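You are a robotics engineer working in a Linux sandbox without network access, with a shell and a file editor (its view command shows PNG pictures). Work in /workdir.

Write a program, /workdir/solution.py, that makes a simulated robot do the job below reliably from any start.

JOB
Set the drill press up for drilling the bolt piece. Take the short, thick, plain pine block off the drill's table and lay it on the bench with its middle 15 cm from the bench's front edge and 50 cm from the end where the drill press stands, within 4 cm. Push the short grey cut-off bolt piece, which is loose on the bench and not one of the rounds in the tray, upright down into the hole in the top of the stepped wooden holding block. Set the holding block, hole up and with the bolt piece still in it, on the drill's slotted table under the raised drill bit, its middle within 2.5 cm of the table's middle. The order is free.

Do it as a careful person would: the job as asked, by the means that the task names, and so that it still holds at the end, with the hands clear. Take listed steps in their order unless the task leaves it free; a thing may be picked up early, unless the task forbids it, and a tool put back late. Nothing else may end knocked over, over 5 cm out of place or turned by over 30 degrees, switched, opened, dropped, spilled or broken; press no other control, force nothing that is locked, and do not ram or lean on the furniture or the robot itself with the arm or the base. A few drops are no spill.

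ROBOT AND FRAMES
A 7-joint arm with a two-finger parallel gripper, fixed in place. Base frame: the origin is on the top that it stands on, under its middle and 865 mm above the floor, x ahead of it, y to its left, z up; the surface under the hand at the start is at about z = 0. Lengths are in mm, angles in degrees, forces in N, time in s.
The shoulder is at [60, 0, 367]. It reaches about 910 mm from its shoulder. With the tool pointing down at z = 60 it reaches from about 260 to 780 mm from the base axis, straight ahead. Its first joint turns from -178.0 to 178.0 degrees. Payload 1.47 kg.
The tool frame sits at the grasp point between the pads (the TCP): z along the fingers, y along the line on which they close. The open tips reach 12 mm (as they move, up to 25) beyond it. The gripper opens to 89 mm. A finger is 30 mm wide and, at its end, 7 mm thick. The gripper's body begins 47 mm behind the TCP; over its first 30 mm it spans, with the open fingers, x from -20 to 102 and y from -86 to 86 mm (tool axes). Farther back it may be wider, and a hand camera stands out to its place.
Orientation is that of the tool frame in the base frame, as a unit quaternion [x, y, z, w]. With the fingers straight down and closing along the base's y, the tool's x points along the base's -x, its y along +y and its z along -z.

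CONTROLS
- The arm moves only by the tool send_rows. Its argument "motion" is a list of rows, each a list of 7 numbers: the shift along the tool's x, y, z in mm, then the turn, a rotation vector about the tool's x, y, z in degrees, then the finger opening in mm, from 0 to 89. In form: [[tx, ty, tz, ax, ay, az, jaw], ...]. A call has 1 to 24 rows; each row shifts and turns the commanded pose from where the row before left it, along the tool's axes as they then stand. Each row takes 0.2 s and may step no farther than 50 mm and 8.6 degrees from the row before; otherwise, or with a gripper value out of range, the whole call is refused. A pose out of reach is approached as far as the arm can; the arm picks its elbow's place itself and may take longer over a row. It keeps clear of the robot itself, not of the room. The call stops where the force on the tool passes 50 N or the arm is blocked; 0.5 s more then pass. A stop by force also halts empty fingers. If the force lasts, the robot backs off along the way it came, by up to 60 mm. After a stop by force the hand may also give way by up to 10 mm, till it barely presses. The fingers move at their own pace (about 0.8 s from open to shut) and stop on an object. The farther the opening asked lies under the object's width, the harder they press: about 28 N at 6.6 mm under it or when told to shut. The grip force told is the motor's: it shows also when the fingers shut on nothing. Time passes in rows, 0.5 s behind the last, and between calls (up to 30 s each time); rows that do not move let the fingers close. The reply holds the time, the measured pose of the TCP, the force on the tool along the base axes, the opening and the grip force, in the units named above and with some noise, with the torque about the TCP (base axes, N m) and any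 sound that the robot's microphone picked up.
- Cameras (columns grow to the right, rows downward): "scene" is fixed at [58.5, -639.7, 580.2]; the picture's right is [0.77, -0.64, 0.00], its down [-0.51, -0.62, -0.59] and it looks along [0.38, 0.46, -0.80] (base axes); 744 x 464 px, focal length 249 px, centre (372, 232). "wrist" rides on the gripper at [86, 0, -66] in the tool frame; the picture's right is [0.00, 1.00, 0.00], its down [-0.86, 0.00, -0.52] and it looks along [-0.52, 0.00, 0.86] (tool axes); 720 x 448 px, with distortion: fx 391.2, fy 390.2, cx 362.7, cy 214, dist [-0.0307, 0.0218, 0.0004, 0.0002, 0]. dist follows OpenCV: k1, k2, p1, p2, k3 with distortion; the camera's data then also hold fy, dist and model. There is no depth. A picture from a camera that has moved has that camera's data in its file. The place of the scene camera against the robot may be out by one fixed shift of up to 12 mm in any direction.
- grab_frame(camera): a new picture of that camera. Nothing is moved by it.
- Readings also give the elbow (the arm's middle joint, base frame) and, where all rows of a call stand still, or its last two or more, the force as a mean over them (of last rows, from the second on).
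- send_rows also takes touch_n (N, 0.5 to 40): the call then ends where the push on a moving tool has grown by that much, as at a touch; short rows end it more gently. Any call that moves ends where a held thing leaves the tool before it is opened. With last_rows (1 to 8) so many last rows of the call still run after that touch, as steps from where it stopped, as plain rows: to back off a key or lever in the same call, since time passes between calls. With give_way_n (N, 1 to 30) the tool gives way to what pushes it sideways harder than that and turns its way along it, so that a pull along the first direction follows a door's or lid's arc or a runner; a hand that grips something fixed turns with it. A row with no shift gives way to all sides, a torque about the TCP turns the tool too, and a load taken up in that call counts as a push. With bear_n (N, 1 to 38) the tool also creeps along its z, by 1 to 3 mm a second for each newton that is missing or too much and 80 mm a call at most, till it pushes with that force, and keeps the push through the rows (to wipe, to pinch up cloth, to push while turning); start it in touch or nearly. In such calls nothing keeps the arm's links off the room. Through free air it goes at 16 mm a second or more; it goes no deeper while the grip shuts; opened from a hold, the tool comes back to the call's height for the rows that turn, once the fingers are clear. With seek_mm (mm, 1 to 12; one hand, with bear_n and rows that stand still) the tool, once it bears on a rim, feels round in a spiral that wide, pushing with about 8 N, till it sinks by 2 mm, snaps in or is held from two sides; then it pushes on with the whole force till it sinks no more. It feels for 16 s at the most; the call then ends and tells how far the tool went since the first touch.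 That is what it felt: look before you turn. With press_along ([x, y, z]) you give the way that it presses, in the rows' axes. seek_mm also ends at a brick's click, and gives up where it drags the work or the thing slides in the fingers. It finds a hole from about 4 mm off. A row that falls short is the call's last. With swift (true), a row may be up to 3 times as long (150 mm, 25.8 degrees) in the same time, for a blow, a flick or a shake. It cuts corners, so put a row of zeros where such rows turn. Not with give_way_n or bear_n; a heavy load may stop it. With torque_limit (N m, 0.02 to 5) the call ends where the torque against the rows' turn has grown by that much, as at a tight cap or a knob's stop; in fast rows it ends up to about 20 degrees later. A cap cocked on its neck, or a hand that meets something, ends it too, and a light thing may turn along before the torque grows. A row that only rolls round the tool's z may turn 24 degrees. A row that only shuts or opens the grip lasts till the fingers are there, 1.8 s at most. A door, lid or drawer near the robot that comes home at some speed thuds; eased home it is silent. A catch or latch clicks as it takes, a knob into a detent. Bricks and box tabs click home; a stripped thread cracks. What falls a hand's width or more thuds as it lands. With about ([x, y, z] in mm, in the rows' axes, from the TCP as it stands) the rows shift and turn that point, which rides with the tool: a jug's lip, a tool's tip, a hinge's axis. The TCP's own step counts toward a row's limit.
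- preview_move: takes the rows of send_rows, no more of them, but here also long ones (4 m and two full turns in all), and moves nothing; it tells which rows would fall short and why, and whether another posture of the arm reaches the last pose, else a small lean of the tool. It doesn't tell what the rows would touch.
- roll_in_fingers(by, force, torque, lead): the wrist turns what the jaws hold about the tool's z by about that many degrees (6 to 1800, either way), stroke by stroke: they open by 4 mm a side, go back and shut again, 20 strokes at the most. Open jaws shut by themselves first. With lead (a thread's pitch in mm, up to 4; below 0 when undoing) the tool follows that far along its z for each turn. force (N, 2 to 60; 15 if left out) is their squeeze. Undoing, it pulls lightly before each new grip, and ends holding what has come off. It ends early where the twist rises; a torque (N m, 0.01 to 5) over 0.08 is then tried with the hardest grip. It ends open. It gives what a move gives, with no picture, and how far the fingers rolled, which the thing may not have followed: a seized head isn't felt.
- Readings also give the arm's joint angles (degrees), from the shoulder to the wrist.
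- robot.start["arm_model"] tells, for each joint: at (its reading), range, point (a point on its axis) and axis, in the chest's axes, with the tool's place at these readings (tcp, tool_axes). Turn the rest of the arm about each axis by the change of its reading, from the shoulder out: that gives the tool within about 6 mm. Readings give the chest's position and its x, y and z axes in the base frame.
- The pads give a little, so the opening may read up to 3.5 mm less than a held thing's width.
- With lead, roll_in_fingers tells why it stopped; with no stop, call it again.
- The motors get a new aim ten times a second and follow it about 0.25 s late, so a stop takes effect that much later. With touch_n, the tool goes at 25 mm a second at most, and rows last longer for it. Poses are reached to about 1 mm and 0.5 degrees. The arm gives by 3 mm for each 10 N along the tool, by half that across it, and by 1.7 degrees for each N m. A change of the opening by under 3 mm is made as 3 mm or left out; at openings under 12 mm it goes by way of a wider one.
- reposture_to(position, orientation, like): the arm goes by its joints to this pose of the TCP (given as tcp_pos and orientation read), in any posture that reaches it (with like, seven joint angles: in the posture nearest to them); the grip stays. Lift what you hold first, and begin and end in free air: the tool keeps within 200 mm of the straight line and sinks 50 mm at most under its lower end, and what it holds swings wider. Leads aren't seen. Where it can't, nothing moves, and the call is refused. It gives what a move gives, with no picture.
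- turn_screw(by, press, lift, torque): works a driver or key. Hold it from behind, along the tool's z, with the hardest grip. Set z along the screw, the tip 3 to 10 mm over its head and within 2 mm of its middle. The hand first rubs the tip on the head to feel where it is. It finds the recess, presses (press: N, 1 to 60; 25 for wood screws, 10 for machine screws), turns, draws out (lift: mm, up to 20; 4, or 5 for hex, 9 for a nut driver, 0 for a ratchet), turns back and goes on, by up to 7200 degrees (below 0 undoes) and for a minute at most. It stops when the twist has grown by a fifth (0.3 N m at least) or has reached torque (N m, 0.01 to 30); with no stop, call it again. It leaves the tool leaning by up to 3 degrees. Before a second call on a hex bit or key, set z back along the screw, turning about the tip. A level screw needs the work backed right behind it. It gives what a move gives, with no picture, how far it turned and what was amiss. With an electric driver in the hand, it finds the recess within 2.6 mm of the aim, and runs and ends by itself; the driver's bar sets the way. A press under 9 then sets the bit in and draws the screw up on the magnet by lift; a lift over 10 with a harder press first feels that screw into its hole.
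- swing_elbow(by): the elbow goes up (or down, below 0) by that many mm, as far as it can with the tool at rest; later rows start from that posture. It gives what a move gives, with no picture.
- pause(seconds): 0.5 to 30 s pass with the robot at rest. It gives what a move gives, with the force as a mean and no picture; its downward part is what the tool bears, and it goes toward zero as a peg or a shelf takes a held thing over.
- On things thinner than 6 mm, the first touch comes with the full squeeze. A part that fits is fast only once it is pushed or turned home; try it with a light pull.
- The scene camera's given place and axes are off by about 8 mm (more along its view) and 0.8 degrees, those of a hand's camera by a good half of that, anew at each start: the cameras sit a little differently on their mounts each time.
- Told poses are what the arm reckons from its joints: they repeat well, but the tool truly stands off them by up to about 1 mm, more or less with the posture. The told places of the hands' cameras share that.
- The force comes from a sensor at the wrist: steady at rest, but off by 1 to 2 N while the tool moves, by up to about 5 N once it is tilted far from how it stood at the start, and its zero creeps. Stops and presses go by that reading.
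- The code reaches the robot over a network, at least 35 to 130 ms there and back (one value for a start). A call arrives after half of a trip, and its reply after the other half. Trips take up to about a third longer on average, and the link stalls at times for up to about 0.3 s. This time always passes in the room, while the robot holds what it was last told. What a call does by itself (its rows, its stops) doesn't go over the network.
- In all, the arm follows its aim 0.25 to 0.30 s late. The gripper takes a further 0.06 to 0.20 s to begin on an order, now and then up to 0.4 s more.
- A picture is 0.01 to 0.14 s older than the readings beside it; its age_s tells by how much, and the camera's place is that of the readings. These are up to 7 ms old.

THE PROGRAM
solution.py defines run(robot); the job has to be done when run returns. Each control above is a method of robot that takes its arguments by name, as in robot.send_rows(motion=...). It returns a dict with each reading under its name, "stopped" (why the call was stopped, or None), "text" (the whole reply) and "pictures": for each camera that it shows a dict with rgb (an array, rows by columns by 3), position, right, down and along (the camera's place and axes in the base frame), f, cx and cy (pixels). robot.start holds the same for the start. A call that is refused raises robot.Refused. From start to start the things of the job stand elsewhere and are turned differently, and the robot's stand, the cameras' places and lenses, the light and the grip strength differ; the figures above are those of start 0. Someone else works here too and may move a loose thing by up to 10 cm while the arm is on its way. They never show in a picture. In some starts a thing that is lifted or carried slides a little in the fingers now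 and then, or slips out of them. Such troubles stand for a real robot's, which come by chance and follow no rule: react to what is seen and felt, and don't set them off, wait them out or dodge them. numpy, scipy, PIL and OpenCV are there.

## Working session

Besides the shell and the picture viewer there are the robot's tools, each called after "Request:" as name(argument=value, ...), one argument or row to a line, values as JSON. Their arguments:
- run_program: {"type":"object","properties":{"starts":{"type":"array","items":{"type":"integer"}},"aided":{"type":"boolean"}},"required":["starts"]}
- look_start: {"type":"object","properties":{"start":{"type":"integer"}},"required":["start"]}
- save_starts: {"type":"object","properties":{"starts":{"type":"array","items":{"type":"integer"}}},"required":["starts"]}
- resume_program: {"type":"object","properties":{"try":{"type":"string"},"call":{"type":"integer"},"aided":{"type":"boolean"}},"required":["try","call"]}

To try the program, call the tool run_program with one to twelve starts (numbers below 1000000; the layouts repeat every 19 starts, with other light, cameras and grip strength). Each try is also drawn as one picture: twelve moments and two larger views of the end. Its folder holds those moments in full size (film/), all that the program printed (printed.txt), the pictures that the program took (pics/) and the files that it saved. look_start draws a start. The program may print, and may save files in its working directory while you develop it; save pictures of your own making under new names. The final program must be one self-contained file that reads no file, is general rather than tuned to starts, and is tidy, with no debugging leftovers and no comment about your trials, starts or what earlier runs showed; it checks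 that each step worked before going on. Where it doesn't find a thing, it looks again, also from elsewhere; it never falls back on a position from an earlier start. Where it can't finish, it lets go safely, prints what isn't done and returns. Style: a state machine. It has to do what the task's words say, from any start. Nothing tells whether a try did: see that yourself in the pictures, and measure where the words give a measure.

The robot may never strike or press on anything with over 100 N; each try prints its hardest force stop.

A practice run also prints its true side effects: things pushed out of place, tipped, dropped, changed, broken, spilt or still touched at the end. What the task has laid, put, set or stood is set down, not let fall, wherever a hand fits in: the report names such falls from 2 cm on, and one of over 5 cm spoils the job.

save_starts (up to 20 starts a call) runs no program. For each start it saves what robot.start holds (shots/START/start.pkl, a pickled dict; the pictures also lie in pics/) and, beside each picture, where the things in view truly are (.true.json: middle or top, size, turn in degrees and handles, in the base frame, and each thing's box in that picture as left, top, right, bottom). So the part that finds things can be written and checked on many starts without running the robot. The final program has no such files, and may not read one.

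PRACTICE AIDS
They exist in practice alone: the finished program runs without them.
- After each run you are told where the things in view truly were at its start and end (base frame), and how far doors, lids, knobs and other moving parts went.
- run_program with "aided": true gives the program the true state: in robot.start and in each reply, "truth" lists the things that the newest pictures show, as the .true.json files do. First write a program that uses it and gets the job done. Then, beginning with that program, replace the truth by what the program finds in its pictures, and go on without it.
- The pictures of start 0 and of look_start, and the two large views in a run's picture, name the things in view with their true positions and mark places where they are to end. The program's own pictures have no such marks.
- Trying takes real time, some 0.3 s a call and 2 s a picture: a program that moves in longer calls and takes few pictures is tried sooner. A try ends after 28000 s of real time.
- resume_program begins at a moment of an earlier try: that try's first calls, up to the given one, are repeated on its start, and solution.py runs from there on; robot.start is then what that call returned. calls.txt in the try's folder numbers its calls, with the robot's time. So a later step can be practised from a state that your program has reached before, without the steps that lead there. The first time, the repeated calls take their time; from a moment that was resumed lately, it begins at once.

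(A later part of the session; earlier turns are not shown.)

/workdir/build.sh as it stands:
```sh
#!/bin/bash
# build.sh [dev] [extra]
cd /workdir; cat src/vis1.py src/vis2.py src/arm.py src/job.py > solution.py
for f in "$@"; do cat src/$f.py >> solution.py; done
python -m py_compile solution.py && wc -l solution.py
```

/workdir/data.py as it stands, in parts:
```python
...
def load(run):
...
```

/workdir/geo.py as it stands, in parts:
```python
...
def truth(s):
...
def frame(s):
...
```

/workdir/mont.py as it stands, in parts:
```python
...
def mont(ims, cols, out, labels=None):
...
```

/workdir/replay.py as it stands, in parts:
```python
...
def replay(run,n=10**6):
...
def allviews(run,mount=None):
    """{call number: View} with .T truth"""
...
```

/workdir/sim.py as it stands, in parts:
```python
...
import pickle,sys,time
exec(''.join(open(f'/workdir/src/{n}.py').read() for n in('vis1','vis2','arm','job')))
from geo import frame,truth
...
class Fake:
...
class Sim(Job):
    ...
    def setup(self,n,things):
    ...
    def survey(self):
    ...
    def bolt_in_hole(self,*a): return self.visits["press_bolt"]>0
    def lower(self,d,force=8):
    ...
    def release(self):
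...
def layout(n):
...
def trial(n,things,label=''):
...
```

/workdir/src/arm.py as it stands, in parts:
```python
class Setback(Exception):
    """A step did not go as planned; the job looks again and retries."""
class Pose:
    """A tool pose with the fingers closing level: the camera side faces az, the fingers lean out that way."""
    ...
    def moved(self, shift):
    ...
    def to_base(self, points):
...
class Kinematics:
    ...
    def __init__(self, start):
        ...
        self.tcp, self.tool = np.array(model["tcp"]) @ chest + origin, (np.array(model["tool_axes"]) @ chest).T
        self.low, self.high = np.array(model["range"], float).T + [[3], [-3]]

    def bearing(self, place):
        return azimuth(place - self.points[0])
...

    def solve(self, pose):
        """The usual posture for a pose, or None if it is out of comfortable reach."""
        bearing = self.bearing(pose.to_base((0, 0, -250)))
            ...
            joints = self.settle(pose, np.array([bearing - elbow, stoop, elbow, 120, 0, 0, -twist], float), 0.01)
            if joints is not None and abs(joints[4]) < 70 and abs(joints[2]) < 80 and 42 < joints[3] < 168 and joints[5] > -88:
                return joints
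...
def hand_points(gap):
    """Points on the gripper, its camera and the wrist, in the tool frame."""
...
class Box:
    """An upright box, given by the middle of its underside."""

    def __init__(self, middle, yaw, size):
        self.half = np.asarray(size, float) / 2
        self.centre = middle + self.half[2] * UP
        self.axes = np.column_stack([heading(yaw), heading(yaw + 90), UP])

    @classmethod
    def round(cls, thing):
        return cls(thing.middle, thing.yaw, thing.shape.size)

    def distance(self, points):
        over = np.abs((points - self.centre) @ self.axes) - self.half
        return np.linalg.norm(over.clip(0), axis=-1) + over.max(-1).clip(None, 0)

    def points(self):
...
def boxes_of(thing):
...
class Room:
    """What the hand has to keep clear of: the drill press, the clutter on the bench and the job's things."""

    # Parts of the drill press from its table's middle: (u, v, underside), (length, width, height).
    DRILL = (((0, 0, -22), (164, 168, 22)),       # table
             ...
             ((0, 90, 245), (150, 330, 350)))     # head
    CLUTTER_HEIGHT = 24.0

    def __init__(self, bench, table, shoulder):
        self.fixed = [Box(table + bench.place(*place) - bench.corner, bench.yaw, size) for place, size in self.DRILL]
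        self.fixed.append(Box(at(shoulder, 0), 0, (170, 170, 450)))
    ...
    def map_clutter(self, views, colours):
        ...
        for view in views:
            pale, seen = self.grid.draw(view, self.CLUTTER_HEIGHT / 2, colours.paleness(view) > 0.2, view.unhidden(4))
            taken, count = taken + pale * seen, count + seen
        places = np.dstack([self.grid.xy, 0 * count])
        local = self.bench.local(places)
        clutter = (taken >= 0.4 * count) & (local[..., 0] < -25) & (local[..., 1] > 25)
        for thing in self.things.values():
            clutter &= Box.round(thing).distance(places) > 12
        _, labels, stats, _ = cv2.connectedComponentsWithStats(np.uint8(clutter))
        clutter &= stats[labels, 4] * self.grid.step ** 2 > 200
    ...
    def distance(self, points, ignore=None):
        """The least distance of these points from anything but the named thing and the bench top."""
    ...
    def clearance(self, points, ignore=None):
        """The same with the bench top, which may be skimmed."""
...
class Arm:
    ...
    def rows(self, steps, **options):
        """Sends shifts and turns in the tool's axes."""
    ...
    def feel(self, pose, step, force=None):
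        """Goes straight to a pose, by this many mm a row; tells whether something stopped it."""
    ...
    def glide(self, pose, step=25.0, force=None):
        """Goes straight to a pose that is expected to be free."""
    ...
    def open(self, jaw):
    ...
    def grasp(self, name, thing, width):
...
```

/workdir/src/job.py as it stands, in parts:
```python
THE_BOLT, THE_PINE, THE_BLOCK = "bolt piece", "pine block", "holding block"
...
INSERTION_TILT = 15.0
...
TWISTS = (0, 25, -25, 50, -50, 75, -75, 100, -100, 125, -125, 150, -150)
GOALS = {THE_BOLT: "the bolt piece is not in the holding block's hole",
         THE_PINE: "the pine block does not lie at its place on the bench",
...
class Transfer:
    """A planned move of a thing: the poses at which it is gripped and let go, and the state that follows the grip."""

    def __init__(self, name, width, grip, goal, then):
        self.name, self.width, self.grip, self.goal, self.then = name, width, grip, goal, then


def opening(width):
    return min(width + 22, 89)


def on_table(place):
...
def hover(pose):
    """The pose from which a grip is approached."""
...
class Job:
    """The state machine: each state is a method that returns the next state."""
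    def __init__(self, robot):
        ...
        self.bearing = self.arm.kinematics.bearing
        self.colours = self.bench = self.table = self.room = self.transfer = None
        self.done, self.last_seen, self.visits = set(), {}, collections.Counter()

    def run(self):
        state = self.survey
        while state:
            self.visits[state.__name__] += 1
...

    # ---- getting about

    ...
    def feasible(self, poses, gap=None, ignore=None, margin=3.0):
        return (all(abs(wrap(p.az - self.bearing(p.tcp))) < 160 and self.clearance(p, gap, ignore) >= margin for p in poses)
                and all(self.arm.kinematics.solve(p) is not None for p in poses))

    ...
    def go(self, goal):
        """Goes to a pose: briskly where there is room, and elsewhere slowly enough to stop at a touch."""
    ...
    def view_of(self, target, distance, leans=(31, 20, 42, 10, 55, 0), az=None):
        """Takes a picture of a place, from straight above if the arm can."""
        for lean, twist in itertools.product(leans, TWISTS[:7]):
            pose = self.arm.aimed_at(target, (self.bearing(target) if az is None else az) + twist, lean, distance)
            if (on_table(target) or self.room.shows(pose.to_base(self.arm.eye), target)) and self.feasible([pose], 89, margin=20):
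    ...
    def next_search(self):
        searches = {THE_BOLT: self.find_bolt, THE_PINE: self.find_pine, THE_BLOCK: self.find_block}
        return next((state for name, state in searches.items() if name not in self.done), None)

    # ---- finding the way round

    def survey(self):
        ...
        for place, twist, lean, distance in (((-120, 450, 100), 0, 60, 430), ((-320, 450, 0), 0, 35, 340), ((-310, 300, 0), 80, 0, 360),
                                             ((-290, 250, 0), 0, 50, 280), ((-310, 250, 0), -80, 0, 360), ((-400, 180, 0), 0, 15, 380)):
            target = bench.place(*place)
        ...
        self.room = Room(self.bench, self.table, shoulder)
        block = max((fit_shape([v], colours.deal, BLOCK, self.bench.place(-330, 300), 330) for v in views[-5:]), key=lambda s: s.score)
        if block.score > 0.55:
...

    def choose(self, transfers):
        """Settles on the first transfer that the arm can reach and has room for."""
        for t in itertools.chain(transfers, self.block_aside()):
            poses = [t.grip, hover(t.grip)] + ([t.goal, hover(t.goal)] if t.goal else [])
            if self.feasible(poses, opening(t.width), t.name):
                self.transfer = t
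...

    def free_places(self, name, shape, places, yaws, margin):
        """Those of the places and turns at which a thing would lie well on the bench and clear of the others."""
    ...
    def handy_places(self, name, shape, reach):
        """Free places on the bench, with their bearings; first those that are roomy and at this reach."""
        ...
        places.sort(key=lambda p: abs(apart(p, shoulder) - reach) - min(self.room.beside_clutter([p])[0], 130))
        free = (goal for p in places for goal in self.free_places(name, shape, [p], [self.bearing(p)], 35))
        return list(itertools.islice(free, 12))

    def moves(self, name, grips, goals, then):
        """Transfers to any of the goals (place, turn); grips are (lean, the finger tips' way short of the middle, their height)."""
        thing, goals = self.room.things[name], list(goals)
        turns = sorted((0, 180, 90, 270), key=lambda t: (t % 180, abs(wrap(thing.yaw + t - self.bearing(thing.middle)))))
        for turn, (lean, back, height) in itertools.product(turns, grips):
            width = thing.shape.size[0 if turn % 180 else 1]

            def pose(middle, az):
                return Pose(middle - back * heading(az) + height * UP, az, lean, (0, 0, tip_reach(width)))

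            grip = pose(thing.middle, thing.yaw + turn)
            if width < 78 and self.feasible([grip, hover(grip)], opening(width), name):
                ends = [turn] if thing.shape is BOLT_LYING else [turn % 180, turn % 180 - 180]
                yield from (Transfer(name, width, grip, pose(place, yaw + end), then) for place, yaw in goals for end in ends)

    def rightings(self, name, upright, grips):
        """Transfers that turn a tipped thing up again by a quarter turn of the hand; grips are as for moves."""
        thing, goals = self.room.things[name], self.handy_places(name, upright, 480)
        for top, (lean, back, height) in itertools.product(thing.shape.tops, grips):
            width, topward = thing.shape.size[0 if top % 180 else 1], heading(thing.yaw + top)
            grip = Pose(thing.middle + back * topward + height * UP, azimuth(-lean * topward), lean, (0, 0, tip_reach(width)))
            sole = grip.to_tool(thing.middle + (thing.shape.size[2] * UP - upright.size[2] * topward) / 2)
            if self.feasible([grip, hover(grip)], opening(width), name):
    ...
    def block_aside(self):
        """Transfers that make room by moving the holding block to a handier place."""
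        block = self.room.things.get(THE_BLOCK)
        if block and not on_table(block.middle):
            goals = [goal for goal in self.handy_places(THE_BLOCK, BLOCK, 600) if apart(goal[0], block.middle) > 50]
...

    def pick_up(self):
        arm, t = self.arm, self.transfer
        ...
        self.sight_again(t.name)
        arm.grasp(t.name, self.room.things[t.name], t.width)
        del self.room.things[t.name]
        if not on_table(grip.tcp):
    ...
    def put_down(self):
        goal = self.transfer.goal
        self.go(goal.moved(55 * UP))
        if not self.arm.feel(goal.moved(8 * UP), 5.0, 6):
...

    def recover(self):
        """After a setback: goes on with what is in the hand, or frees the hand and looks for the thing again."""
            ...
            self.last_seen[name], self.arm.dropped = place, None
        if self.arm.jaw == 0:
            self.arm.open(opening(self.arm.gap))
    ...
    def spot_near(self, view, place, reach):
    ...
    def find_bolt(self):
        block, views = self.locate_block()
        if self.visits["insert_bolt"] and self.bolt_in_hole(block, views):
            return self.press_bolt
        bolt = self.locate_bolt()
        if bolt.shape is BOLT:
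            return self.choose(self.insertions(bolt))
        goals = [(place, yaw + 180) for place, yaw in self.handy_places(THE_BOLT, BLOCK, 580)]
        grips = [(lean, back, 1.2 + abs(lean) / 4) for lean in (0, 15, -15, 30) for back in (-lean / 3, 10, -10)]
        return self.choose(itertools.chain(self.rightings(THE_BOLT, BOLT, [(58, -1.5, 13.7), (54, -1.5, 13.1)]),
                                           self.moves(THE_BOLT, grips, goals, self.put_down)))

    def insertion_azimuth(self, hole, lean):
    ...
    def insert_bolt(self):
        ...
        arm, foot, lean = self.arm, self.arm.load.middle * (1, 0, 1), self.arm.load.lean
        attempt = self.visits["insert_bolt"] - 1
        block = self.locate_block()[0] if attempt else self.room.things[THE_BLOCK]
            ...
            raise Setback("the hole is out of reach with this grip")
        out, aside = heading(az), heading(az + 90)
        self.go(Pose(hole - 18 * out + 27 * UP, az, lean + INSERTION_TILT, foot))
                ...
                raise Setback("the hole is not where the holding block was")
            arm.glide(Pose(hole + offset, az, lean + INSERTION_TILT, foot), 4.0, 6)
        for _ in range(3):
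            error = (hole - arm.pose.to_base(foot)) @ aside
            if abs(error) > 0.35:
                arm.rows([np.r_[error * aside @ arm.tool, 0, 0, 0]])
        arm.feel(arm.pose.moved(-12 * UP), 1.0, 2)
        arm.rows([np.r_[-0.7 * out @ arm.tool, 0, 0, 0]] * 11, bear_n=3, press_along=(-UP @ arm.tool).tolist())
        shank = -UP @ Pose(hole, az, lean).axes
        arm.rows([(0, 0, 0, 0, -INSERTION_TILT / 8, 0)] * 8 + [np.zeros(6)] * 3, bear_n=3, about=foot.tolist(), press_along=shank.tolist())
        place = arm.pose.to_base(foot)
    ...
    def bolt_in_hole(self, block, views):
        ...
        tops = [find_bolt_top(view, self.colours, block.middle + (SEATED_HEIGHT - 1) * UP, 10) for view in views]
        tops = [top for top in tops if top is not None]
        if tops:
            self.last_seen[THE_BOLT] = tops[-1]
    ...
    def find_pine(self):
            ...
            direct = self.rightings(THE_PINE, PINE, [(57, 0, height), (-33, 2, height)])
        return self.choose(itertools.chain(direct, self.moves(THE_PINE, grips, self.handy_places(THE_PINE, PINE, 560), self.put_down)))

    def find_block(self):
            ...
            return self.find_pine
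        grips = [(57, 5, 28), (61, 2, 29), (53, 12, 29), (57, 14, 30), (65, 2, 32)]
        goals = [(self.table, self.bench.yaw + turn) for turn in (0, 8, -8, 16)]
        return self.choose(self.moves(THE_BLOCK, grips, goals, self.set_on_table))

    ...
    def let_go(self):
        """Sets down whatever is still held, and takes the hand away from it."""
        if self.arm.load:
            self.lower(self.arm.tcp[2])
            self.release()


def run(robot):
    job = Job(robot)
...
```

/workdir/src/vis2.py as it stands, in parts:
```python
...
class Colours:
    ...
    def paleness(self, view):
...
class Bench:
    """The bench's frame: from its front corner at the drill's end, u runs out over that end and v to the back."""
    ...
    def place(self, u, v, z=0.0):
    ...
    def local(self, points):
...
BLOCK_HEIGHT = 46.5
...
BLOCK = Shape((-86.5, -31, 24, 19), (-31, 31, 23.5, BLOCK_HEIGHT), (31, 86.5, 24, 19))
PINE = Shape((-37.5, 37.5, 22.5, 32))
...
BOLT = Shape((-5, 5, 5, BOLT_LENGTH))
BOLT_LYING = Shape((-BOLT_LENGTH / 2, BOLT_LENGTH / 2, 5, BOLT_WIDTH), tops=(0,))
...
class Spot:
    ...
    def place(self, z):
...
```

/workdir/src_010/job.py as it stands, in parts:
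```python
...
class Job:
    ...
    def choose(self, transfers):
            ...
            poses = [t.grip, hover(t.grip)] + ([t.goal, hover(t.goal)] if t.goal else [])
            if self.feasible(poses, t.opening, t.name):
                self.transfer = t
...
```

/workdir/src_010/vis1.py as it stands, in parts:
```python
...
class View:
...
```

```bash
cd /workdir; python - <<'E'
from replay import *
j=replay('010_start18',24); b=j.bench; blk=j.room.things[THE_BLOCK]; print(b.local(blk.middle),blk.yaw)
for l,back,h in [(57,5,28),(53,12,29)]:
    p=Pose(blk.middle-back*heading(blk.yaw)+h*UP,blk.yaw,l,(0,0,tip_reach(48)))
    for q in (p,hover(p)): print(l,j.clearance(q,70,THE_BLOCK),j.arm.kinematics.solve(q))
cv2.imwrite('v/l.png',np.uint8(np.clip(j.room.spare*4,0,200)+55*(j.room.spare>0))[::-1])
from geo import *
T={}
for s in range(19):
    o,u,v=frame(s)
    for n,t in truth(s).items():
        p=t.get('centre',t.get('top')); T[n]=(np.round([(np.array(p[:2])-o)@u,(np.array(p[:2])-o)@v,p[2]]),t.get('size'))
for n in T:
    if any(k in n for k in('collar','drill table','drill press','chuck s','lock','feed')): print(n,T[n])
E
python - <<'E'
from sim import *
for n,p,y in((9,(-96,511),-1),(4,(-91,497),-17),(1,(-37,451),-12),(18,(-85,502),-12)):
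    T=layout(n); T[THE_PINE]=(PINE,np.array([*p,135.]),y); r=Fake(n); j=Sim(r); j.setup(n,T); j.survey(); t=j.T[THE_PINE]; o=f'{n} '
    for l,back in((57,6),(57,14),(62,18),(70,22)):
        g=Pose(t.middle-back*heading(t.yaw)+18*UP,t.yaw,l,(0,0,22)); P=g.to_base(hand_points(67)); d=[b.distance(P).min() for b in j.room.fixed]
        o+=f'| l{l} box{np.argmin(d)} {min(d):.0f} ik {j.arm.kinematics.solve(g) is not None} '
    print(o)
E
```

```text
[-294.3  114.5    0. ] -45.6
57 -0.769407175755564 [-66.2  64.1  -8.5 142.8 -24.7 -84.3  -4.4]
57 38.835735625214205 [-81.   52.9   3.4 150.9 -26.5 -76.4 -15.4]
53 -4.367072483644179 [-82.9  58.9   5.2 147.5 -25.  -73.8 -18.8]
53 40.63292751635582 [-91.8  49.1  13.2 154.5 -23.8 -67.9 -23. ]
holding block bore (array([-291.,  116.,   23.]), [10.0, 10.0])
split holding block (array([-296.,  116.,   23.]), [172.0, 52.0, 47.0])
top of the drill table (array([-80., 450., 135.]), [156.0, 160.0])
quill lock lever (array([-127.,  409.,  407.]), None)
chuck collar (array([-69., 452., 350.]), None)
chuck sleeve (array([-69., 452., 326.]), None)
feed handle (array([ 13., 492., 433.]), None)
drill table (array([-84., 476., 126.]), None)
9 | l57 box3 -11 ik True | l57 box3 -11 ik True | l62 box3 -10 ik True | l70 box3 -4 ik True 
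4 | l57 box3 -10 ik True | l57 box3 -10 ik True | l62 box3 -10 ik True | l70 box3 -5 ik True 
1 | l57 box5 -14 ik True | l57 box5 -13 ik True | l62 box3 -5 ik True | l70 box3 -5 ik True 
18 | l57 box3 -13 ik True | l57 box3 -13 ik True | l62 box3 -13 ik True | l70 box3 -8 ik True 
```

View /workdir/v/l.png

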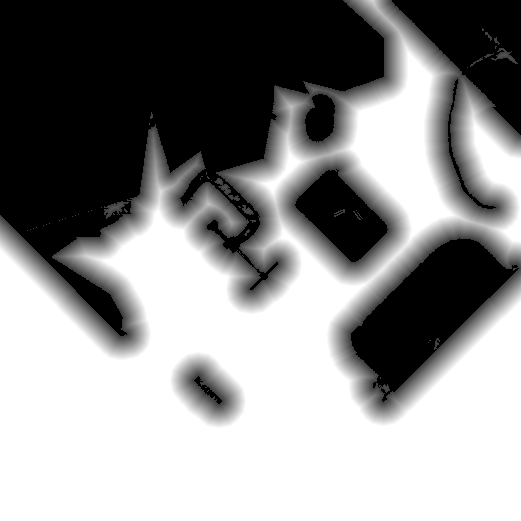

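```bash
cd /workdir && python - <<'E'
from replay import *
from geo import frame
from mont import mont
V=allviews('011_start18'); o,u,v=frame(18); B=Bench(at(o,0),azimuth(u)); ims=[]
ns=[n for n,w in V.items() if abs(B.local(w.tcp)[2]-275)<15 and B.local(w.tcp)[0]>-240][:2]
for n in ns:
    w=V[n]; im=(255*(w.picture['rgb'][...,::-1]/255.)**.55).astype(np.uint8).copy()
    for z in (135,170,210):
        for r,c in((30,(0,255,0)),(40,(0,0,255))):
            cv2.polylines(im,[w.pixel([B.place(-80,581,z)+r*heading(a) for a in range(0,360,10)]).astype(np.int32)],True,c,1)
    cv2.polylines(im,[w.pixel([B.place(-69,452,z) for z in (195,300)]).astype(np.int32)],True,(255,0,0),1)
    ims.append(im)
mont(ims,2,'v/l.png',ns)
for w in V.values():
    t=w.T.get('table collar')
    if t: print(t); break
E
```

```text
{'name': 'table collar', 'centre': [764.0, -225.0, 108.0], 'handles': [[764.0, -225.0, 115.0]], 'moves': 'slides', 'axis': [0.0, 0.0, 1.0], 'now': -0.0, 'shut_open': [0.0, 130.0]}
```

View /workdir/v/l.png

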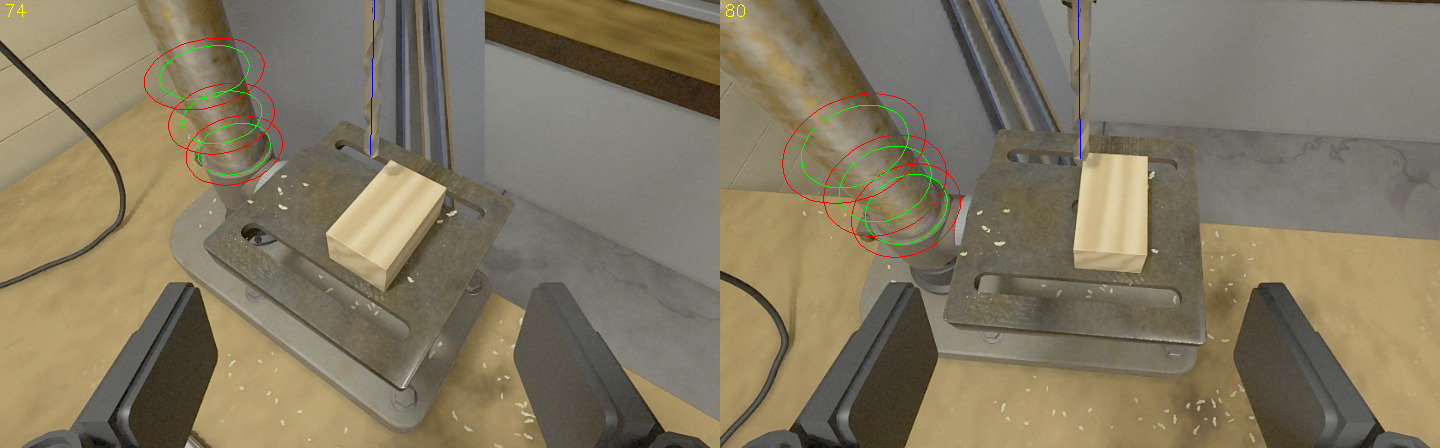

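```bash
cd /workdir && cat > ed.py <<'E'
class F:
    def __init__(s,n): s.p=f'/workdir/src/{n}.py'; s.s=open(s.p).read()
    def sub(s,a,b):
        assert a in s.s, a
        s.s=s.s.replace(a,b); return s
    def cut(s,a,b,new):
        i=s.s.index(a); j=s.s.index(b,i); s.s=s.s[:i]+new+s.s[j:]; return s
    def save(s): open(s.p,'w').write(s.s)
E
python - <<'E'
from ed import F
a=F('arm')
a.sub('''.T + [[3], [-3]]
''','''.T + [[3], [-3]]
        self.high[3] = 169    # folded further, the arm comes too close to itself
''')
a.sub("def solve(self, pose):","def solve(self, pose, spare=0):")
a.sub("or None if it is out of comfortable reach.","or None if it leaves the joints fewer degrees to spare.")
a.sub('''            if joints is not None and abs(joints[4]) < 70 and abs(joints[2]) < 80 and 42 < joints[3] < 168 and joints[5] > -88:''',
'''            if joints is not None and min(82 - abs(joints[2]), joints[3] - 38, 169 - joints[3], 74 - abs(joints[4]), joints[5] + 91) > spare:''')
a.sub('''    """An upright box, given by the middle of its underside."""

    def __init__(self, middle, yaw, size):
        self.half = np.asarray(size, float) / 2
''','''    """An upright box, given by the middle of its underside; its upright edges may be rounded."""

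    def __init__(self, middle, yaw, size, radius=0):
        self.half, self.radius = np.asarray(size, float) / 2, radius
''')
a.sub("def round(cls","def around(cls").sub("Box.round(","Box.around(")
a.sub('''        return np.linalg.norm(over.clip(0), axis=-1) + over.max(-1).clip(None, 0)
''','''        x, y, z = over[..., 0] + self.radius, over[..., 1] + self.radius, over[..., 2]
        level = np.hypot(x.clip(0), y.clip(0)) + np.maximum(x, y).clip(None, 0) - self.radius
        return np.hypot(level.clip(0), z.clip(0)) + np.maximum(level, z).clip(None, 0)
''')
a.cut("    # Parts of the drill","    CLUTTER_HEIGHT",'''    # Parts of the drill press from its table's middle: (u, v, underside), (length, width, height), rounding.
    DRILL = (((0, 0, -22), (164, 168, 22), 0),       # table
             ((0, 58, -135), (172, 330, 36), 20),    # foot
             ((0, 90, -60), (84, 170, 58), 30),      # table bracket
             ((0, 131, -135), (58, 58, 700), 29),    # column
             ((11, 2, 60), (10, 10, 110), 5),        # bit
             ((11, 2, 165), (42, 42, 100), 21),      # chuck
             ((0, 90, 245), (150, 330, 350), 0))     # head
''')
a.sub("bench.yaw, size) for place, size in self.DRILL]","bench.yaw, *form) for place, *form in self.DRILL]")
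a.sub('''            pale, seen = self.grid.draw(view, self.CLUTTER_HEIGHT / 2, colours.paleness(view) > 0.2, view.unhidden(4))
''','''            pale = colours.paleness(view) > 0.2
            for box in (box for thing in self.things.values() for box in boxes_of(thing)):
                pale &= ~grow(view.outline(box.points()), 5)
            pale, seen = self.grid.draw(view, self.CLUTTER_HEIGHT / 2, pale, view.unhidden(4))
''')
a.sub('''        places = np.dstack([self.grid.xy, 0 * count])
        local = self.bench.local(places)
''','''        local = self.bench.local(np.dstack([self.grid.xy, 0 * count]))
''')
a.sub('''        for thing in self.things.values():
            clutter &= Box.around(thing).distance(places) > 12
''','')
a.cut("    @classmethod\n    def around","    def distance(self, points):","")
a.save()

j=F('job')
j.sub('''name, width, grip, goal, then
''','''name, width, grip, goal, then
        self.skew, self.setbacks = skew, 0
        self.opening = opening(width + abs(skew))

    def grips_like(self, other):
        return np.linalg.norm(self.grip.to_base(50 * np.eye(3)) - other.grip.to_base(50 * np.eye(3)), axis=1).max() < 4
''').sub("def __init__(self, name, width, grip, goal, then):","def __init__(self, name, width, grip, goal, then, skew=0):")
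j.sub('''    """A planned move of a thing: the poses at which it is gripped and let go, and the state that follows the grip."""''','''    """A planned move of a thing: the poses at which it is gripped and let go, and the state that follows the grip.

    Fingers that stand askew to the thing turn it by that much as they close.
    """''')
j.sub("opening(t.width)","t.opening")
j.sub("self.done, self.last_seen, self.visits = set(), {}, collections.Counter()","self.done, self.last_seen, self.failed, self.visits = set(), {}, [], collections.Counter()")
j.sub("self.arm.kinematics.solve(p) is not None for p in poses))","self.arm.kinematics.solve(p, 3) is not None for p in poses))")
j.sub('''        for lean, twist in itertools.product(leans, TWISTS[:7]):
''','''        for lean, twist in sorted(itertools.product(leans, TWISTS[:9]), key=lambda c: 10 * leans.index(c[0]) + abs(c[1])):
''')
j.sub("((-400, 180, 0), 0, 15, 380)):","((-400, 180, 0), 0, 15, 380),\n                                             ((-530, 330, 0), 0, 15, 400)):")
j.sub("views[-5:]","views[-6:]")
j.cut('''        """Settles on the first''',"    def free_places",'''        """Settles on the first transfer that the arm can reach and has room for, and whose grip has not just failed."""
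        for t in itertools.chain(transfers, self.block_aside()):
            poses = ([t.goal, hover(t.goal)] if t.goal else []) + [t.grip, hover(t.grip)]
            if not any(map(t.grips_like, self.failed)) and self.feasible(poses, opening(t.width), t.name):
                self.transfer = t
                return self.pick_up
        self.failed = []
        raise Setback("there is no room for a grip")

''')
j.sub('''        free = (goal for p in places for goal in self.free_places(name, shape, [p], [self.bearing(p)], 35))
        return list(itertools.islice(free, 12))
''','''        return [goal for p in places for goal in self.free_places(name, shape, [p], [self.bearing(p)], 35)][:40]
''')
j.cut("        turns = sorted((0, 180","    def rightings",'''        turns = sorted((0, 180, 90, 270), key=lambda t: (t % 180, abs(wrap(thing.yaw + t - self.bearing(thing.middle)))))
        for skew, turn, (lean, back, height) in itertools.product((0, 12, -12, 24, -24), turns, grips):
            width = thing.shape.size[0 if turn % 180 else 1]

            def pose(middle, az):
                return Pose(middle - back * heading(az) + height * UP, az, lean, (0, 0, tip_reach(width)))

            grip = pose(thing.middle, thing.yaw + turn + skew)
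            if width + abs(skew) < 78 and self.feasible([grip, hover(grip)], opening(width + abs(skew)), name):
                ends = [turn] if thing.shape is BOLT_LYING else [turn % 180, turn % 180 - 180]
                yield from (Transfer(name, width, grip, pose(place, yaw + end), then, skew) for place, yaw in goals for end in ends)

    def asides(self, name, grips, goals):
        """Transfers that take a thing to a handier place, unless it is at the handiest already."""
        thing = self.room.things[name]
        if goals and apart(thing.middle, goals[0][0]) + abs(wrap(thing.yaw - goals[0][1], 360 if name == THE_BOLT else 180)) > 25:
            yield from self.moves(name, grips, goals, self.put_down)

''')
j.cut("        block = self.room.things.get(THE_BLOCK)\n        if block and not","    def pick_up",'''        if THE_BLOCK not in self.done:
            grips = [(lean, 0, 26) for lean in (0, 15, 30, 45)] + BLOCK_GRIPS
            yield from self.asides(THE_BLOCK, grips, self.handy_places(THE_BLOCK, BLOCK, 580))

''')
j.sub("        grips = [(57, 5, 28), (61, 2, 29), (53, 12, 29), (57, 14, 30), (65, 2, 32)]\n","").sub("self.moves(THE_BLOCK, grips, goals, self.set_on_table)","self.moves(THE_BLOCK, BLOCK_GRIPS, goals, self.set_on_table)")
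j.sub("GOALS = {","BLOCK_GRIPS = [(57, 5, 28), (61, 2, 29), (53, 12, 29), (57, 14, 30), (65, 2, 32)]\nGOALS = {")
j.sub('''        arm.grasp(t.name, self.room.things[t.name], t.width)
''','''        self.room.things[t.name].yaw += t.skew
        arm.grasp(t.name, self.room.things[t.name], t.width)
''')
j.sub("self.go(goal.moved(55 * UP))","self.go(hover(goal))")
j.cut("    def recover(self):","        if self.arm.jaw == 0:",'''    def put_back(self):
        """Gives up a grip that does not serve, by setting the thing down where it was."""
        self.failed.append(self.transfer)
        self.transfer.goal = self.transfer.grip
        return self.put_down()

    def recover(self):
        """After a setback: goes on with what is in the hand, or frees the hand and looks for the thing again."""
        if self.room is None:
            return self.survey if self.visits["survey"] < 3 else None
        if self.arm.load:
            self.transfer.setbacks += 1
            return self.transfer.then if self.transfer.setbacks < 4 else self.put_back if self.transfer.setbacks < 6 else None
        if self.arm.dropped:
            name, place = self.arm.dropped
            self.last_seen[name], self.arm.dropped = place, None
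        elif self.last_state == self.pick_up:
            self.failed.append(self.transfer)
''')
j.sub("self.room = self.transfer = None","self.room = self.transfer = self.last_state = None")
j.cut("        while state:","    # ---- getting",'''        while state and self.visits["recover"] < 40:
            self.visits[state.__name__] += 1
            try:
                state = state()
            except Setback as setback:
                print(f"{state.__name__}: {setback}")
                state, self.last_state = self.recover, state

''')
j.cut("        searches = {THE_BOLT","    # ---- finding",'''        """The state that looks for the next thing to be dealt with; the holding block's turn comes last."""
        searches = [state for name, state in ((THE_BOLT, self.find_bolt), (THE_PINE, self.find_pine)) if name not in self.done]
        if not searches and THE_BLOCK not in self.done:
            searches = [self.find_block]
        return next((state for state in searches if self.visits[state.__name__] < 14), None)

''')
j.sub('''        if self.visits["insert_bolt"] and self.bolt_in_hole(block, views):
            return self.press_bolt
''','''        if on_table(block.middle):
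            return self.choose([])
        if self.visits["insert_bolt"] and self.last_state != self.press_bolt and self.bolt_in_hole(block, views):
            return self.press_bolt
''')
j.sub('''        tops = [top for top in tops if top is not None]
''','''        spots = [top is not None and self.spot_near(view, top, 12) for view, top in zip(views, tops)]
        tops = [top for top, spot in zip(tops, spots) if top is not None and not (spot and spot.length > 20)]
''')
j.sub('attempt = self.visits["insert_bolt"] - 1','attempt = self.transfer.setbacks')
j.sub("error = (hole - arm.pose.to_base(foot)) @ aside","error = (hole - arm.pose.to_base(foot)) @ aside + (0, 0, 1, -1)[attempt]")
j.sub('''            arm.glide(Pose(hole + offset, az, lean + INSERTION_TILT, foot), 4.0, 6)
''','''            arm.glide(Pose(hole + offset + 2 * attempt * UP, az, lean + INSERTION_TILT, foot), 4.0, 6)
''')
j.sub('''        arm.feel(arm.pose.moved(-12 * UP), 1.0, 2)
''','''        if arm.feel(arm.pose.moved(-20 * UP), 1.0, 2):
            slid = arm.pose.to_base(foot)[2] - BLOCK_HEIGHT
            foot = foot + (slid * shank if slid > 2.5 else 0)
''')
j.sub("        shank = -UP @ Pose(hole, az, lean).axes\n","").sub("out, aside = heading(az), heading(az + 90)","out, aside, shank = heading(az), heading(az + 90), -UP @ Pose(hole, az, lean).axes")
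j.cut('''        """Sets down whatever''',"def run(robot)",'''        """Sets down whatever is still held, and takes the hand away from it."""
        if self.arm.load:
            self.lower(self.arm.tcp[2])
            self.release()


''')
j.save()
E
./build.sh dev; ( (timeout 250 python sim.py | awk '{printf "%s | ", $0} END{print ""}' | sed 's/ calls//g; s/picks 3 //g;s/tilt . crept//g'; timeout 300 python fuzz.py pine 1 30) > f1.txt 2>&1 &  (timeout 270 python fuzz.py fallen 1 16; timeout 270 python fuzz.py lying 1 25) > f2.txt 2>&1; wait); tail -n 12 f1.txt | cut -c1-700; tail -n 14 f2.txt| cut -c1-190
```

```text
1396 solution.py
0  OK 101  110 7.7s [] | 1  OK 101  110 8.2s [] | 2  OK 101  110 8.2s [] | 3  OK 102  110 9.1s [] | 4  OK 110  110 12.2s [] | 5  OK 101  110 9.8s [] | 6  OK 105  110 8.4s [] | 7  OK 98  110 7.8s [] | 8  OK 98  110 8.0s [] | 9  OK 103  110 8.2s [] | 10  OK 101  110 7.8s [] | 11  OK 120  110 9.3s [] | 12  OK 110  110 9.0s [] | 13  OK 103  110 8.5s [] | 14  OK 100  110 8.3s [] | 15  OK 97  110 8.0s [] | 16  OK 95  110 8.0s [] | 17  OK 97  110 8.2s [] | 18  OK 104  110 8.3s [] | 
pine 30 of 30
fallen 16 of 16
8 lying [27. 10. 10.] [-318.  285.    0.] y18 FAIL calls 303 picks 15 tilt 3 crept 110 9.4s []
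lying 24 of 25
```

```bash
cd /workdir; python - <<'E' | head -30
from sim import *
T=layout(8); T[THE_BOLT]=(BOLT_LYING,np.array([-318,285,0.]),18)
o=Sim.pick_up
def pu(s):
    t=s.transfer
    if s.visits['pick_up']<5: sys.stdout.write(f'{t.name} {t.width} {s.T[t.name].yaw:.0f} {s.bench.local(t.grip.tcp)} {t.grip.az:.0f} {t.grip.lean} -> {t.goal and (s.bench.local(t.goal.tcp),round(t.goal.az),t.goal.lean)}\n')
    if s.visits['pick_up']==2:
        for p,y in s.handy_places(THE_BOLT,BOLT,480)[:6]:
            g=Pose(p+12*UP,y,-32,(0,0,25)); sys.stdout.write(f'   {s.bench.local(p)} {s.clearance(g,32,THE_BOLT):.0f} {s.arm.kinematics.solve(g)}\n')
    return o(s)
pu.__name__='pick_up'; Sim.pick_up=pu
trial(8,T)
E
```

```text
bolt piece 26.6 -27 [-318.  285.   25.] 243 0.0 -> (array([-160.,  200.,   25.]), 406, 0.0)
bolt piece 10.0 -224 [-160.  200.   26.] -44 0.0 -> (array([-160.,  200.,   26.]), 316, 0.0)
   [-250.  200.    0.] 10 [-44.  58.  -0.  79.  -0.  75.  -0.]
   [-250.  230.    0.] 10 [-41.  58.  -0.  78.  -0.  76.  -0.]
   [-250.  260.    0.] 10 [-37.  59.  -0.  77.  -0.  76.  -0.]
   [-280.  200.    0.] 10 [-44.  52.  -0.  89.  -0.  70.  -0.]
   [-220.  200.    0.] 10 [-44.  64.  -0.  66.  -0.  81.  -0.]
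   [-220.  230.    0.] 10 [-41.  65.  -0.  66.  -0.  82.  -0.]
bolt piece 10.0 -224 [-160.  200.   26.] -44 0.0 -> (array([-160.,  200.,   26.]), 316, 0.0)
bolt piece 10.0 -224 [-160.  200.   26.] -44 0.0 -> (array([-160.,  200.,   26.]), 316, 0.0)
8  FAIL calls 303 picks 15 tilt 3 crept 110 9.9s []
```

```bash
cd /workdir && python - <<'E'
from ed import F
j=F('job')
j.cut("    def asides","    def rightings",'''    def asides(self, name, grips):
        """Transfers that take a thing to where a leaning hand has room, unless it is at the best such place already."""
        thing, goals = self.room.things[name], []
        for place, bearing in self.handy_places(name, BLOCK, 580):
            yaw = bearing + 180 - max(thing.shape.tops, default=0)
            if apart(thing.middle, place) + abs(wrap(thing.yaw - yaw, 360 if name == THE_BOLT else 180)) < 20:
                break
            if self.feasible([Pose(place + 14 * UP, bearing, 58, (0, 0, 25))], 70, name):
                goals.append((place, yaw))
        yield from self.moves(name, grips, goals, self.put_down)

''')
j.sub("self.asides(THE_BLOCK, grips, self.handy_places(THE_BLOCK, BLOCK, 580))","self.asides(THE_BLOCK, grips)")
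j.sub("        goals = [(place, yaw + 180) for place, yaw in self.handy_places(THE_BOLT, BLOCK, 580)]\n","")
j.sub(''',
                                           self.moves(THE_BOLT, grips, goals, self.put_down)))''',", self.asides(THE_BOLT, grips))").sub("self.choose(itertools.chain(self.rightings(","self.choose(self.rightings(")
j.sub("self.choose(itertools.chain(direct, self.moves(THE_PINE, grips, self.handy_places(THE_PINE, PINE, 560), self.put_down)))","self.choose(direct, self.asides(THE_PINE, grips))")
j.sub("def choose(self, transfers):","def choose(self, *options):").sub("itertools.chain(transfers, self.block_aside())","itertools.chain(*options, self.block_aside())").sub("self.choose([])","self.choose()")
j.save()
E
cat > src/fault.py <<'E'


# ---------------- dev only: drop things on purpose, once each, tipped so that they topple
_DROP = {THE_BOLT: 35, THE_PINE: -70}
_go = Job.go
def _faulty_go(self, goal):
    a = self.arm
    if a.load and a.load.name in _DROP:
        tip = _DROP.pop(a.load.name); rng = np.random.default_rng(int(abs(a.tcp[0]) * 10))
        places = self.handy_places(a.load.name, BLOCK, 520)
        for _ in range(200):
            p, b = places[rng.integers(len(places))]
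            pose = Pose(p + 60 * UP, b + rng.uniform(-120, 120), a.pose.lean + tip, a.load.middle)
            if self.feasible([pose], margin=20): break
        _go(self, pose); a.jaw = 89; a.rows([np.zeros(6)])
    return _go(self, goal)
Job.go = _faulty_go
E
./build.sh dev fault; timeout 400 python fuzz.py lying 1 10
```

```text
1416 solution.py
lying 10 of 10
```

Request:
run_program(
  starts=[6,7,16],
  aided=true,
)

```text
start 6: the program ran to its end; ended at 518 s after 378 calls; force stops 0; side effects: none; picture: runs/012_start6/film.png
truly, at the start (base frame, mm): pine packer middle [799.0, -403.0, 151.0], turned -45.0 degrees; cut-off bolt piece middle [719.0, -264.0, 14.0], turned 16.0 degrees; holding block bore top [446.0, -438.0, 23.0], turned -45.0 degrees; split holding block middle [443.0, -433.0, 23.0], turned -45.0 degrees; top of the drill table top [813.0, -389.0, 135.0], turned -45.0 degrees; 8 mm drill bit middle [597.0, 195.0, 67.0], turned -85.0 degrees; 7 mm drill bit middle [573.0, 219.0, 63.0], turned -125.0 degrees; 10 mm drill bit middle [645.0, 147.0, 75.0], turned -5.0 degrees; 6 mm drill bit middle [549.0, 243.0, 55.0], turned -165.0 degrees; vice screw middle [283.0, 28.0, 43.0], turned to -0.0 degrees (shut -4200.0, open 3540.0); 12 mm drill bit middle [669.0, 123.0, 84.0], turned 75.0 degrees; thread tap middle [438.0, 22.0, 9.0], turned 35.0 degrees; aluminium flat bar middle [396.0, 127.0, 5.0], turned -25.0 degrees; 5 mm drill bit middle [525.0, 267.0, 51.0], turned 155.0 degrees; centre punch middle [502.0, 78.0, 4.0], turned 45.0 degrees; work lamp button middle [785.0, 248.0, 285.0], slid to -0.0 (shut 0.0, open 3.0)
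truly, at the end (base frame, mm): pine packer middle [305.0, -303.0, 16.0], turned -135.0 degrees; holding block bore top [814.0, -392.0, 158.0], turned -43.0 degrees; split holding block middle [810.0, -388.0, 158.0], turned -43.0 degrees; top of the drill table top [813.0, -389.0, 135.0], turned -45.0 degrees; clamp pad middle [411.0, -178.0, 12.0], slid to 0.0 (shut -34.0, open 58.0); clamp screw middle [478.0, -244.0, 13.0], turned to -0.0 degrees (shut -6120.0, open 10440.0); rusty screw clamp middle [429.0, -143.0, 12.0], turned -45.0 degrees; right bench drawer middle [446.0, -374.0, -122.0], slid to 0.0 (shut 0.0, open 340.0); vice screw middle [283.0, 28.0, 43.0], turned to -0.0 degrees (shut -4200.0, open 3540.0); thread tap middle [438.0, 22.0, 9.0], turned 35.0 degrees; stock tray middle [665.0, -155.0, 8.0], turned -45.0 degrees
truly, parts that move: vice screw turns from -4200 (shut) to 3540 (open) degrees: -0 at the start, -0 to -0 on the way, -0 at the end; work lamp button slides from 0 (shut) to 3 (open) mm: -0 at the start, -0 to -0 on the way, -0 at the end; quill lock lever turns from 0 (shut) to 90 (open) degrees: 90 at the start, 90 to 90 on the way, 90 at the end; start button slides from 0 (shut) to 4 (open) mm: -0 at the start, -0 to -0 on the way, -0 at the end; clamp screw turns from -6120 (shut) to 10440 (open) degrees: -0 at the start, -0 to -0 on the way, -0 at the end; speed dial turns from 0 (shut) to 220 (open) degrees: -0 at the start, -0 to -0 on the way, -0 at the end; clamp pad slides from -34 (shut) to 58 (open) mm: 0 at the start, 0 to 0 on the way, 0 at the end; stop button slides from 0 (shut) to 4 (open) mm: -0 at the start, -0 to -0 on the way, -0 at the end
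insert_bolt: the bolt piece slipped out of the fingers
pick_up: the bolt piece is no longer where it was
find_bolt: there is no room for a grip
put_down: the pine block slipped out of the fingers
The drill press is set up.

start 7: the program ran to its end; ended at 274 s after 226 calls; force stops 0; side effects: pine packer tipped; picture: runs/012_start7/film.png
truly, at the start (base frame, mm): pine packer middle [728.0, -332.0, 151.0], turned -45.0 degrees; workbench top [148.0, 276.0, 0.0], turned -45.0 degrees; cut-off bolt piece middle [433.0, -308.0, 14.0], turned -149.0 degrees; holding block bore top [494.0, -414.0, 23.0], turned -45.0 degrees; split holding block middle [490.0, -410.0, 23.0], turned -45.0 degrees; top of the drill table top [743.0, -318.0, 135.0], turned -45.0 degrees; clamp pad middle [340.0, -107.0, 12.0], slid to 0.0 (shut -34.0, open 58.0); clamp screw middle [407.0, -174.0, 13.0], turned to -0.0 degrees (shut -6120.0, open 10440.0)
truly, at the end (base frame, mm): pine packer middle [371.0, -402.0, 38.0], turned 179.0 degrees; split holding block middle [489.0, -408.0, 23.0], turned -45.0 degrees; clamp screw middle [407.0, -174.0, 13.0], turned to -0.0 degrees (shut -6120.0, open 10440.0); right bench drawer middle [376.0, -303.0, -122.0], slid to 0.0 (shut 0.0, open 340.0); drill table middle [759.0, -298.0, 126.0], turned to 0.0 degrees (shut 0.0, open 60.0); rusty screw clamp middle [358.0, -73.0, 12.0], turned -45.0 degrees; steel round middle [542.0, -62.0, 9.0], turned 70.0 degrees; stock tray middle [594.0, -85.0, 8.0], turned -45.0 degrees; 9.5 mm drill bit middle [751.0, -324.0, 260.0], turned -45.0 degrees; chuck sleeve middle [751.0, -324.0, 326.0], turned to 0.0 degrees (shut -290.0, open 700.0); quill lock lever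 middle [681.0, -313.0, 407.0], turned to 90.0 degrees (shut 0.0, open 90.0); chuck collar middle [751.0, -324.0, 350.0], turned to -0.0 degrees (shut 0.0, open 360.0); start button middle [697.0, -359.0, 424.0], slid to -0.0 (shut 0.0, open 4.0); table collar middle [835.0, -225.0, 108.0], slid to -0.0 (shut 0.0, open 130.0)
truly, parts that move: clamp pad slides from -34 (shut) to 58 (open) mm: 0 at the start, 0 to 0 on the way, 0 at the end; clamp screw turns from -6120 (shut) to 10440 (open) degrees: -0 at the start, -0 to -0 on the way, -0 at the end; quill lock lever turns from 0 (shut) to 90 (open) degrees: 90 at the start, 90 to 90 on the way, 90 at the end; start button slides from 0 (shut) to 4 (open) mm: -0 at the start, -0 to -0 on the way, -0 at the end; chuck collar turns from 0 (shut) to 360 (open) degrees: -0 at the start, -0 to -0 on the way, -0 at the end; chuck sleeve turns from -290 (shut) to 700 (open) degrees: 0 at the start, 0 to 0 on the way, 0 at the end; work lamp button slides from 0 (shut) to 3 (open) mm: -0 at the start, -0 to -0 on the way, -0 at the end; drill table turns from 0 (shut) to 60 (open) degrees: 0 at the start, 0 to 0 on the way, 0 at the end
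insert_bolt: the bolt piece slipped out of the fingers
put_down: the pine block slipped out of the fingers
pick_up: the hand met something on its way
recover: the hand fell short of its place
recover: the hand fell short of its place
recover: the hand fell short of its place
recover: the hand fell short of its place
recover: the hand fell short of its place
recover: the hand fell short of its place
recover: the hand fell short of its place
recover: the hand fell short of its place
recover: the hand fell short of its place
recover: the hand fell short of its place
recover: the hand fell short of its place
recover: the hand fell short of its place
recover: the hand fell short of its place
recover: the hand fell short of its place
recover: the hand fell short of its place
recover: the hand fell short of its place
recover: the hand fell short of its place
recover: the hand fell short of its place
recover: the hand fell short of its place
recover: the hand fell short of its place
recover: the hand fell short of its place
recover: the hand fell short of its place
recover: the hand fell short of its place
recover: the hand fell short of its place
recover: the hand fell short of its place
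recover: the hand fell short of its place
recover: the hand fell short of its place
recover: the hand fell short of its place
recover: the hand fell short of its place
recover: the hand fell short of its place
recover: the hand fell short of its place
recover: the hand fell short of its place
recover: the hand fell short of its place
recover: the hand fell short of its place
recover: the hand fell short of its place
recover: the hand fell short of its place
recover: the hand fell short of its place
recover: the hand fell short of its place
Not done: the pine block does not lie at its place on the bench; the holding block does not stand on the middle of the drill's table

start 16: the program ran to its end; ended at 493 s after 367 calls; force stops 0; side effects: none; picture: runs/012_start16/film.png
truly, at the start (base frame, mm): pine packer middle [900.0, 230.0, 151.0], turned 0.0 degrees; cut-off bolt piece middle [615.0, -15.0, 14.0], turned -129.0 degrees; holding block bore top [715.0, -90.0, 23.0], turned 0.0 degrees; split holding block middle [710.0, -89.0, 23.0], turned 0.0 degrees; top of the drill table top [900.0, 250.0, 135.0], turned 0.0 degrees
truly, at the end (base frame, mm): pine packer middle [478.0, -50.0, 16.0], turned -90.0 degrees; holding block bore top [902.0, 247.0, 157.0], turned 1.0 degrees; split holding block middle [897.0, 247.0, 158.0], turned 1.0 degrees; top of the drill table top [900.0, 250.0, 135.0], turned 0.0 degrees; clamp pad middle [466.0, 115.0, 12.0], slid to 0.0 (shut -34.0, open 58.0); clamp screw middle [561.0, 115.0, 13.0], turned to -0.0 degrees (shut -6120.0, open 10440.0); rusty screw clamp middle [455.0, 152.0, 12.0], turned 0.0 degrees; vice screw middle [231.0, 170.0, 43.0], turned to -0.0 degrees (shut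 -4200.0, open 3540.0); right bench drawer middle [630.0, 1.0, -122.0], slid to 0.0 (shut 0.0, open 340.0); thread tap middle [345.0, 275.0, 9.0], turned 80.0 degrees
truly, parts that move: quill lock lever turns from 0 (shut) to 90 (open) degrees: 90 at the start, 90 to 90 on the way, 90 at the end; clamp screw turns from -6120 (shut) to 10440 (open) degrees: -0 at the start, -0 to -0 on the way, -0 at the end; start button slides from 0 (shut) to 4 (open) mm: -0 at the start, -0 to -0 on the way, -0 at the end; clamp pad slides from -34 (shut) to 58 (open) mm: 0 at the start, 0 to 0 on the way, 0 at the end; chuck collar turns from 0 (shut) to 360 (open) degrees: -0 at the start, -0 to -0 on the way, -0 at the end; chuck sleeve turns from -290 (shut) to 700 (open) degrees: 0 at the start, 0 to 0 on the way, 0 at the end; speed dial turns from 0 (shut) to 220 (open) degrees: -0 at the start, -0 to -0 on the way, -0 at the end; stop button slides from 0 (shut) to 4 (open) mm: -0 at the start, -0 to -0 on the way, -0 at the end
insert_bolt: the bolt piece slipped out of the fingers
pick_up: the bolt piece slipped out of the fingers
put_down: the pine block slipped out of the fingers
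put_down: the pine block slipped out of the fingers
pick_up: the holding block slipped out of the fingers
The drill press is set up.
```

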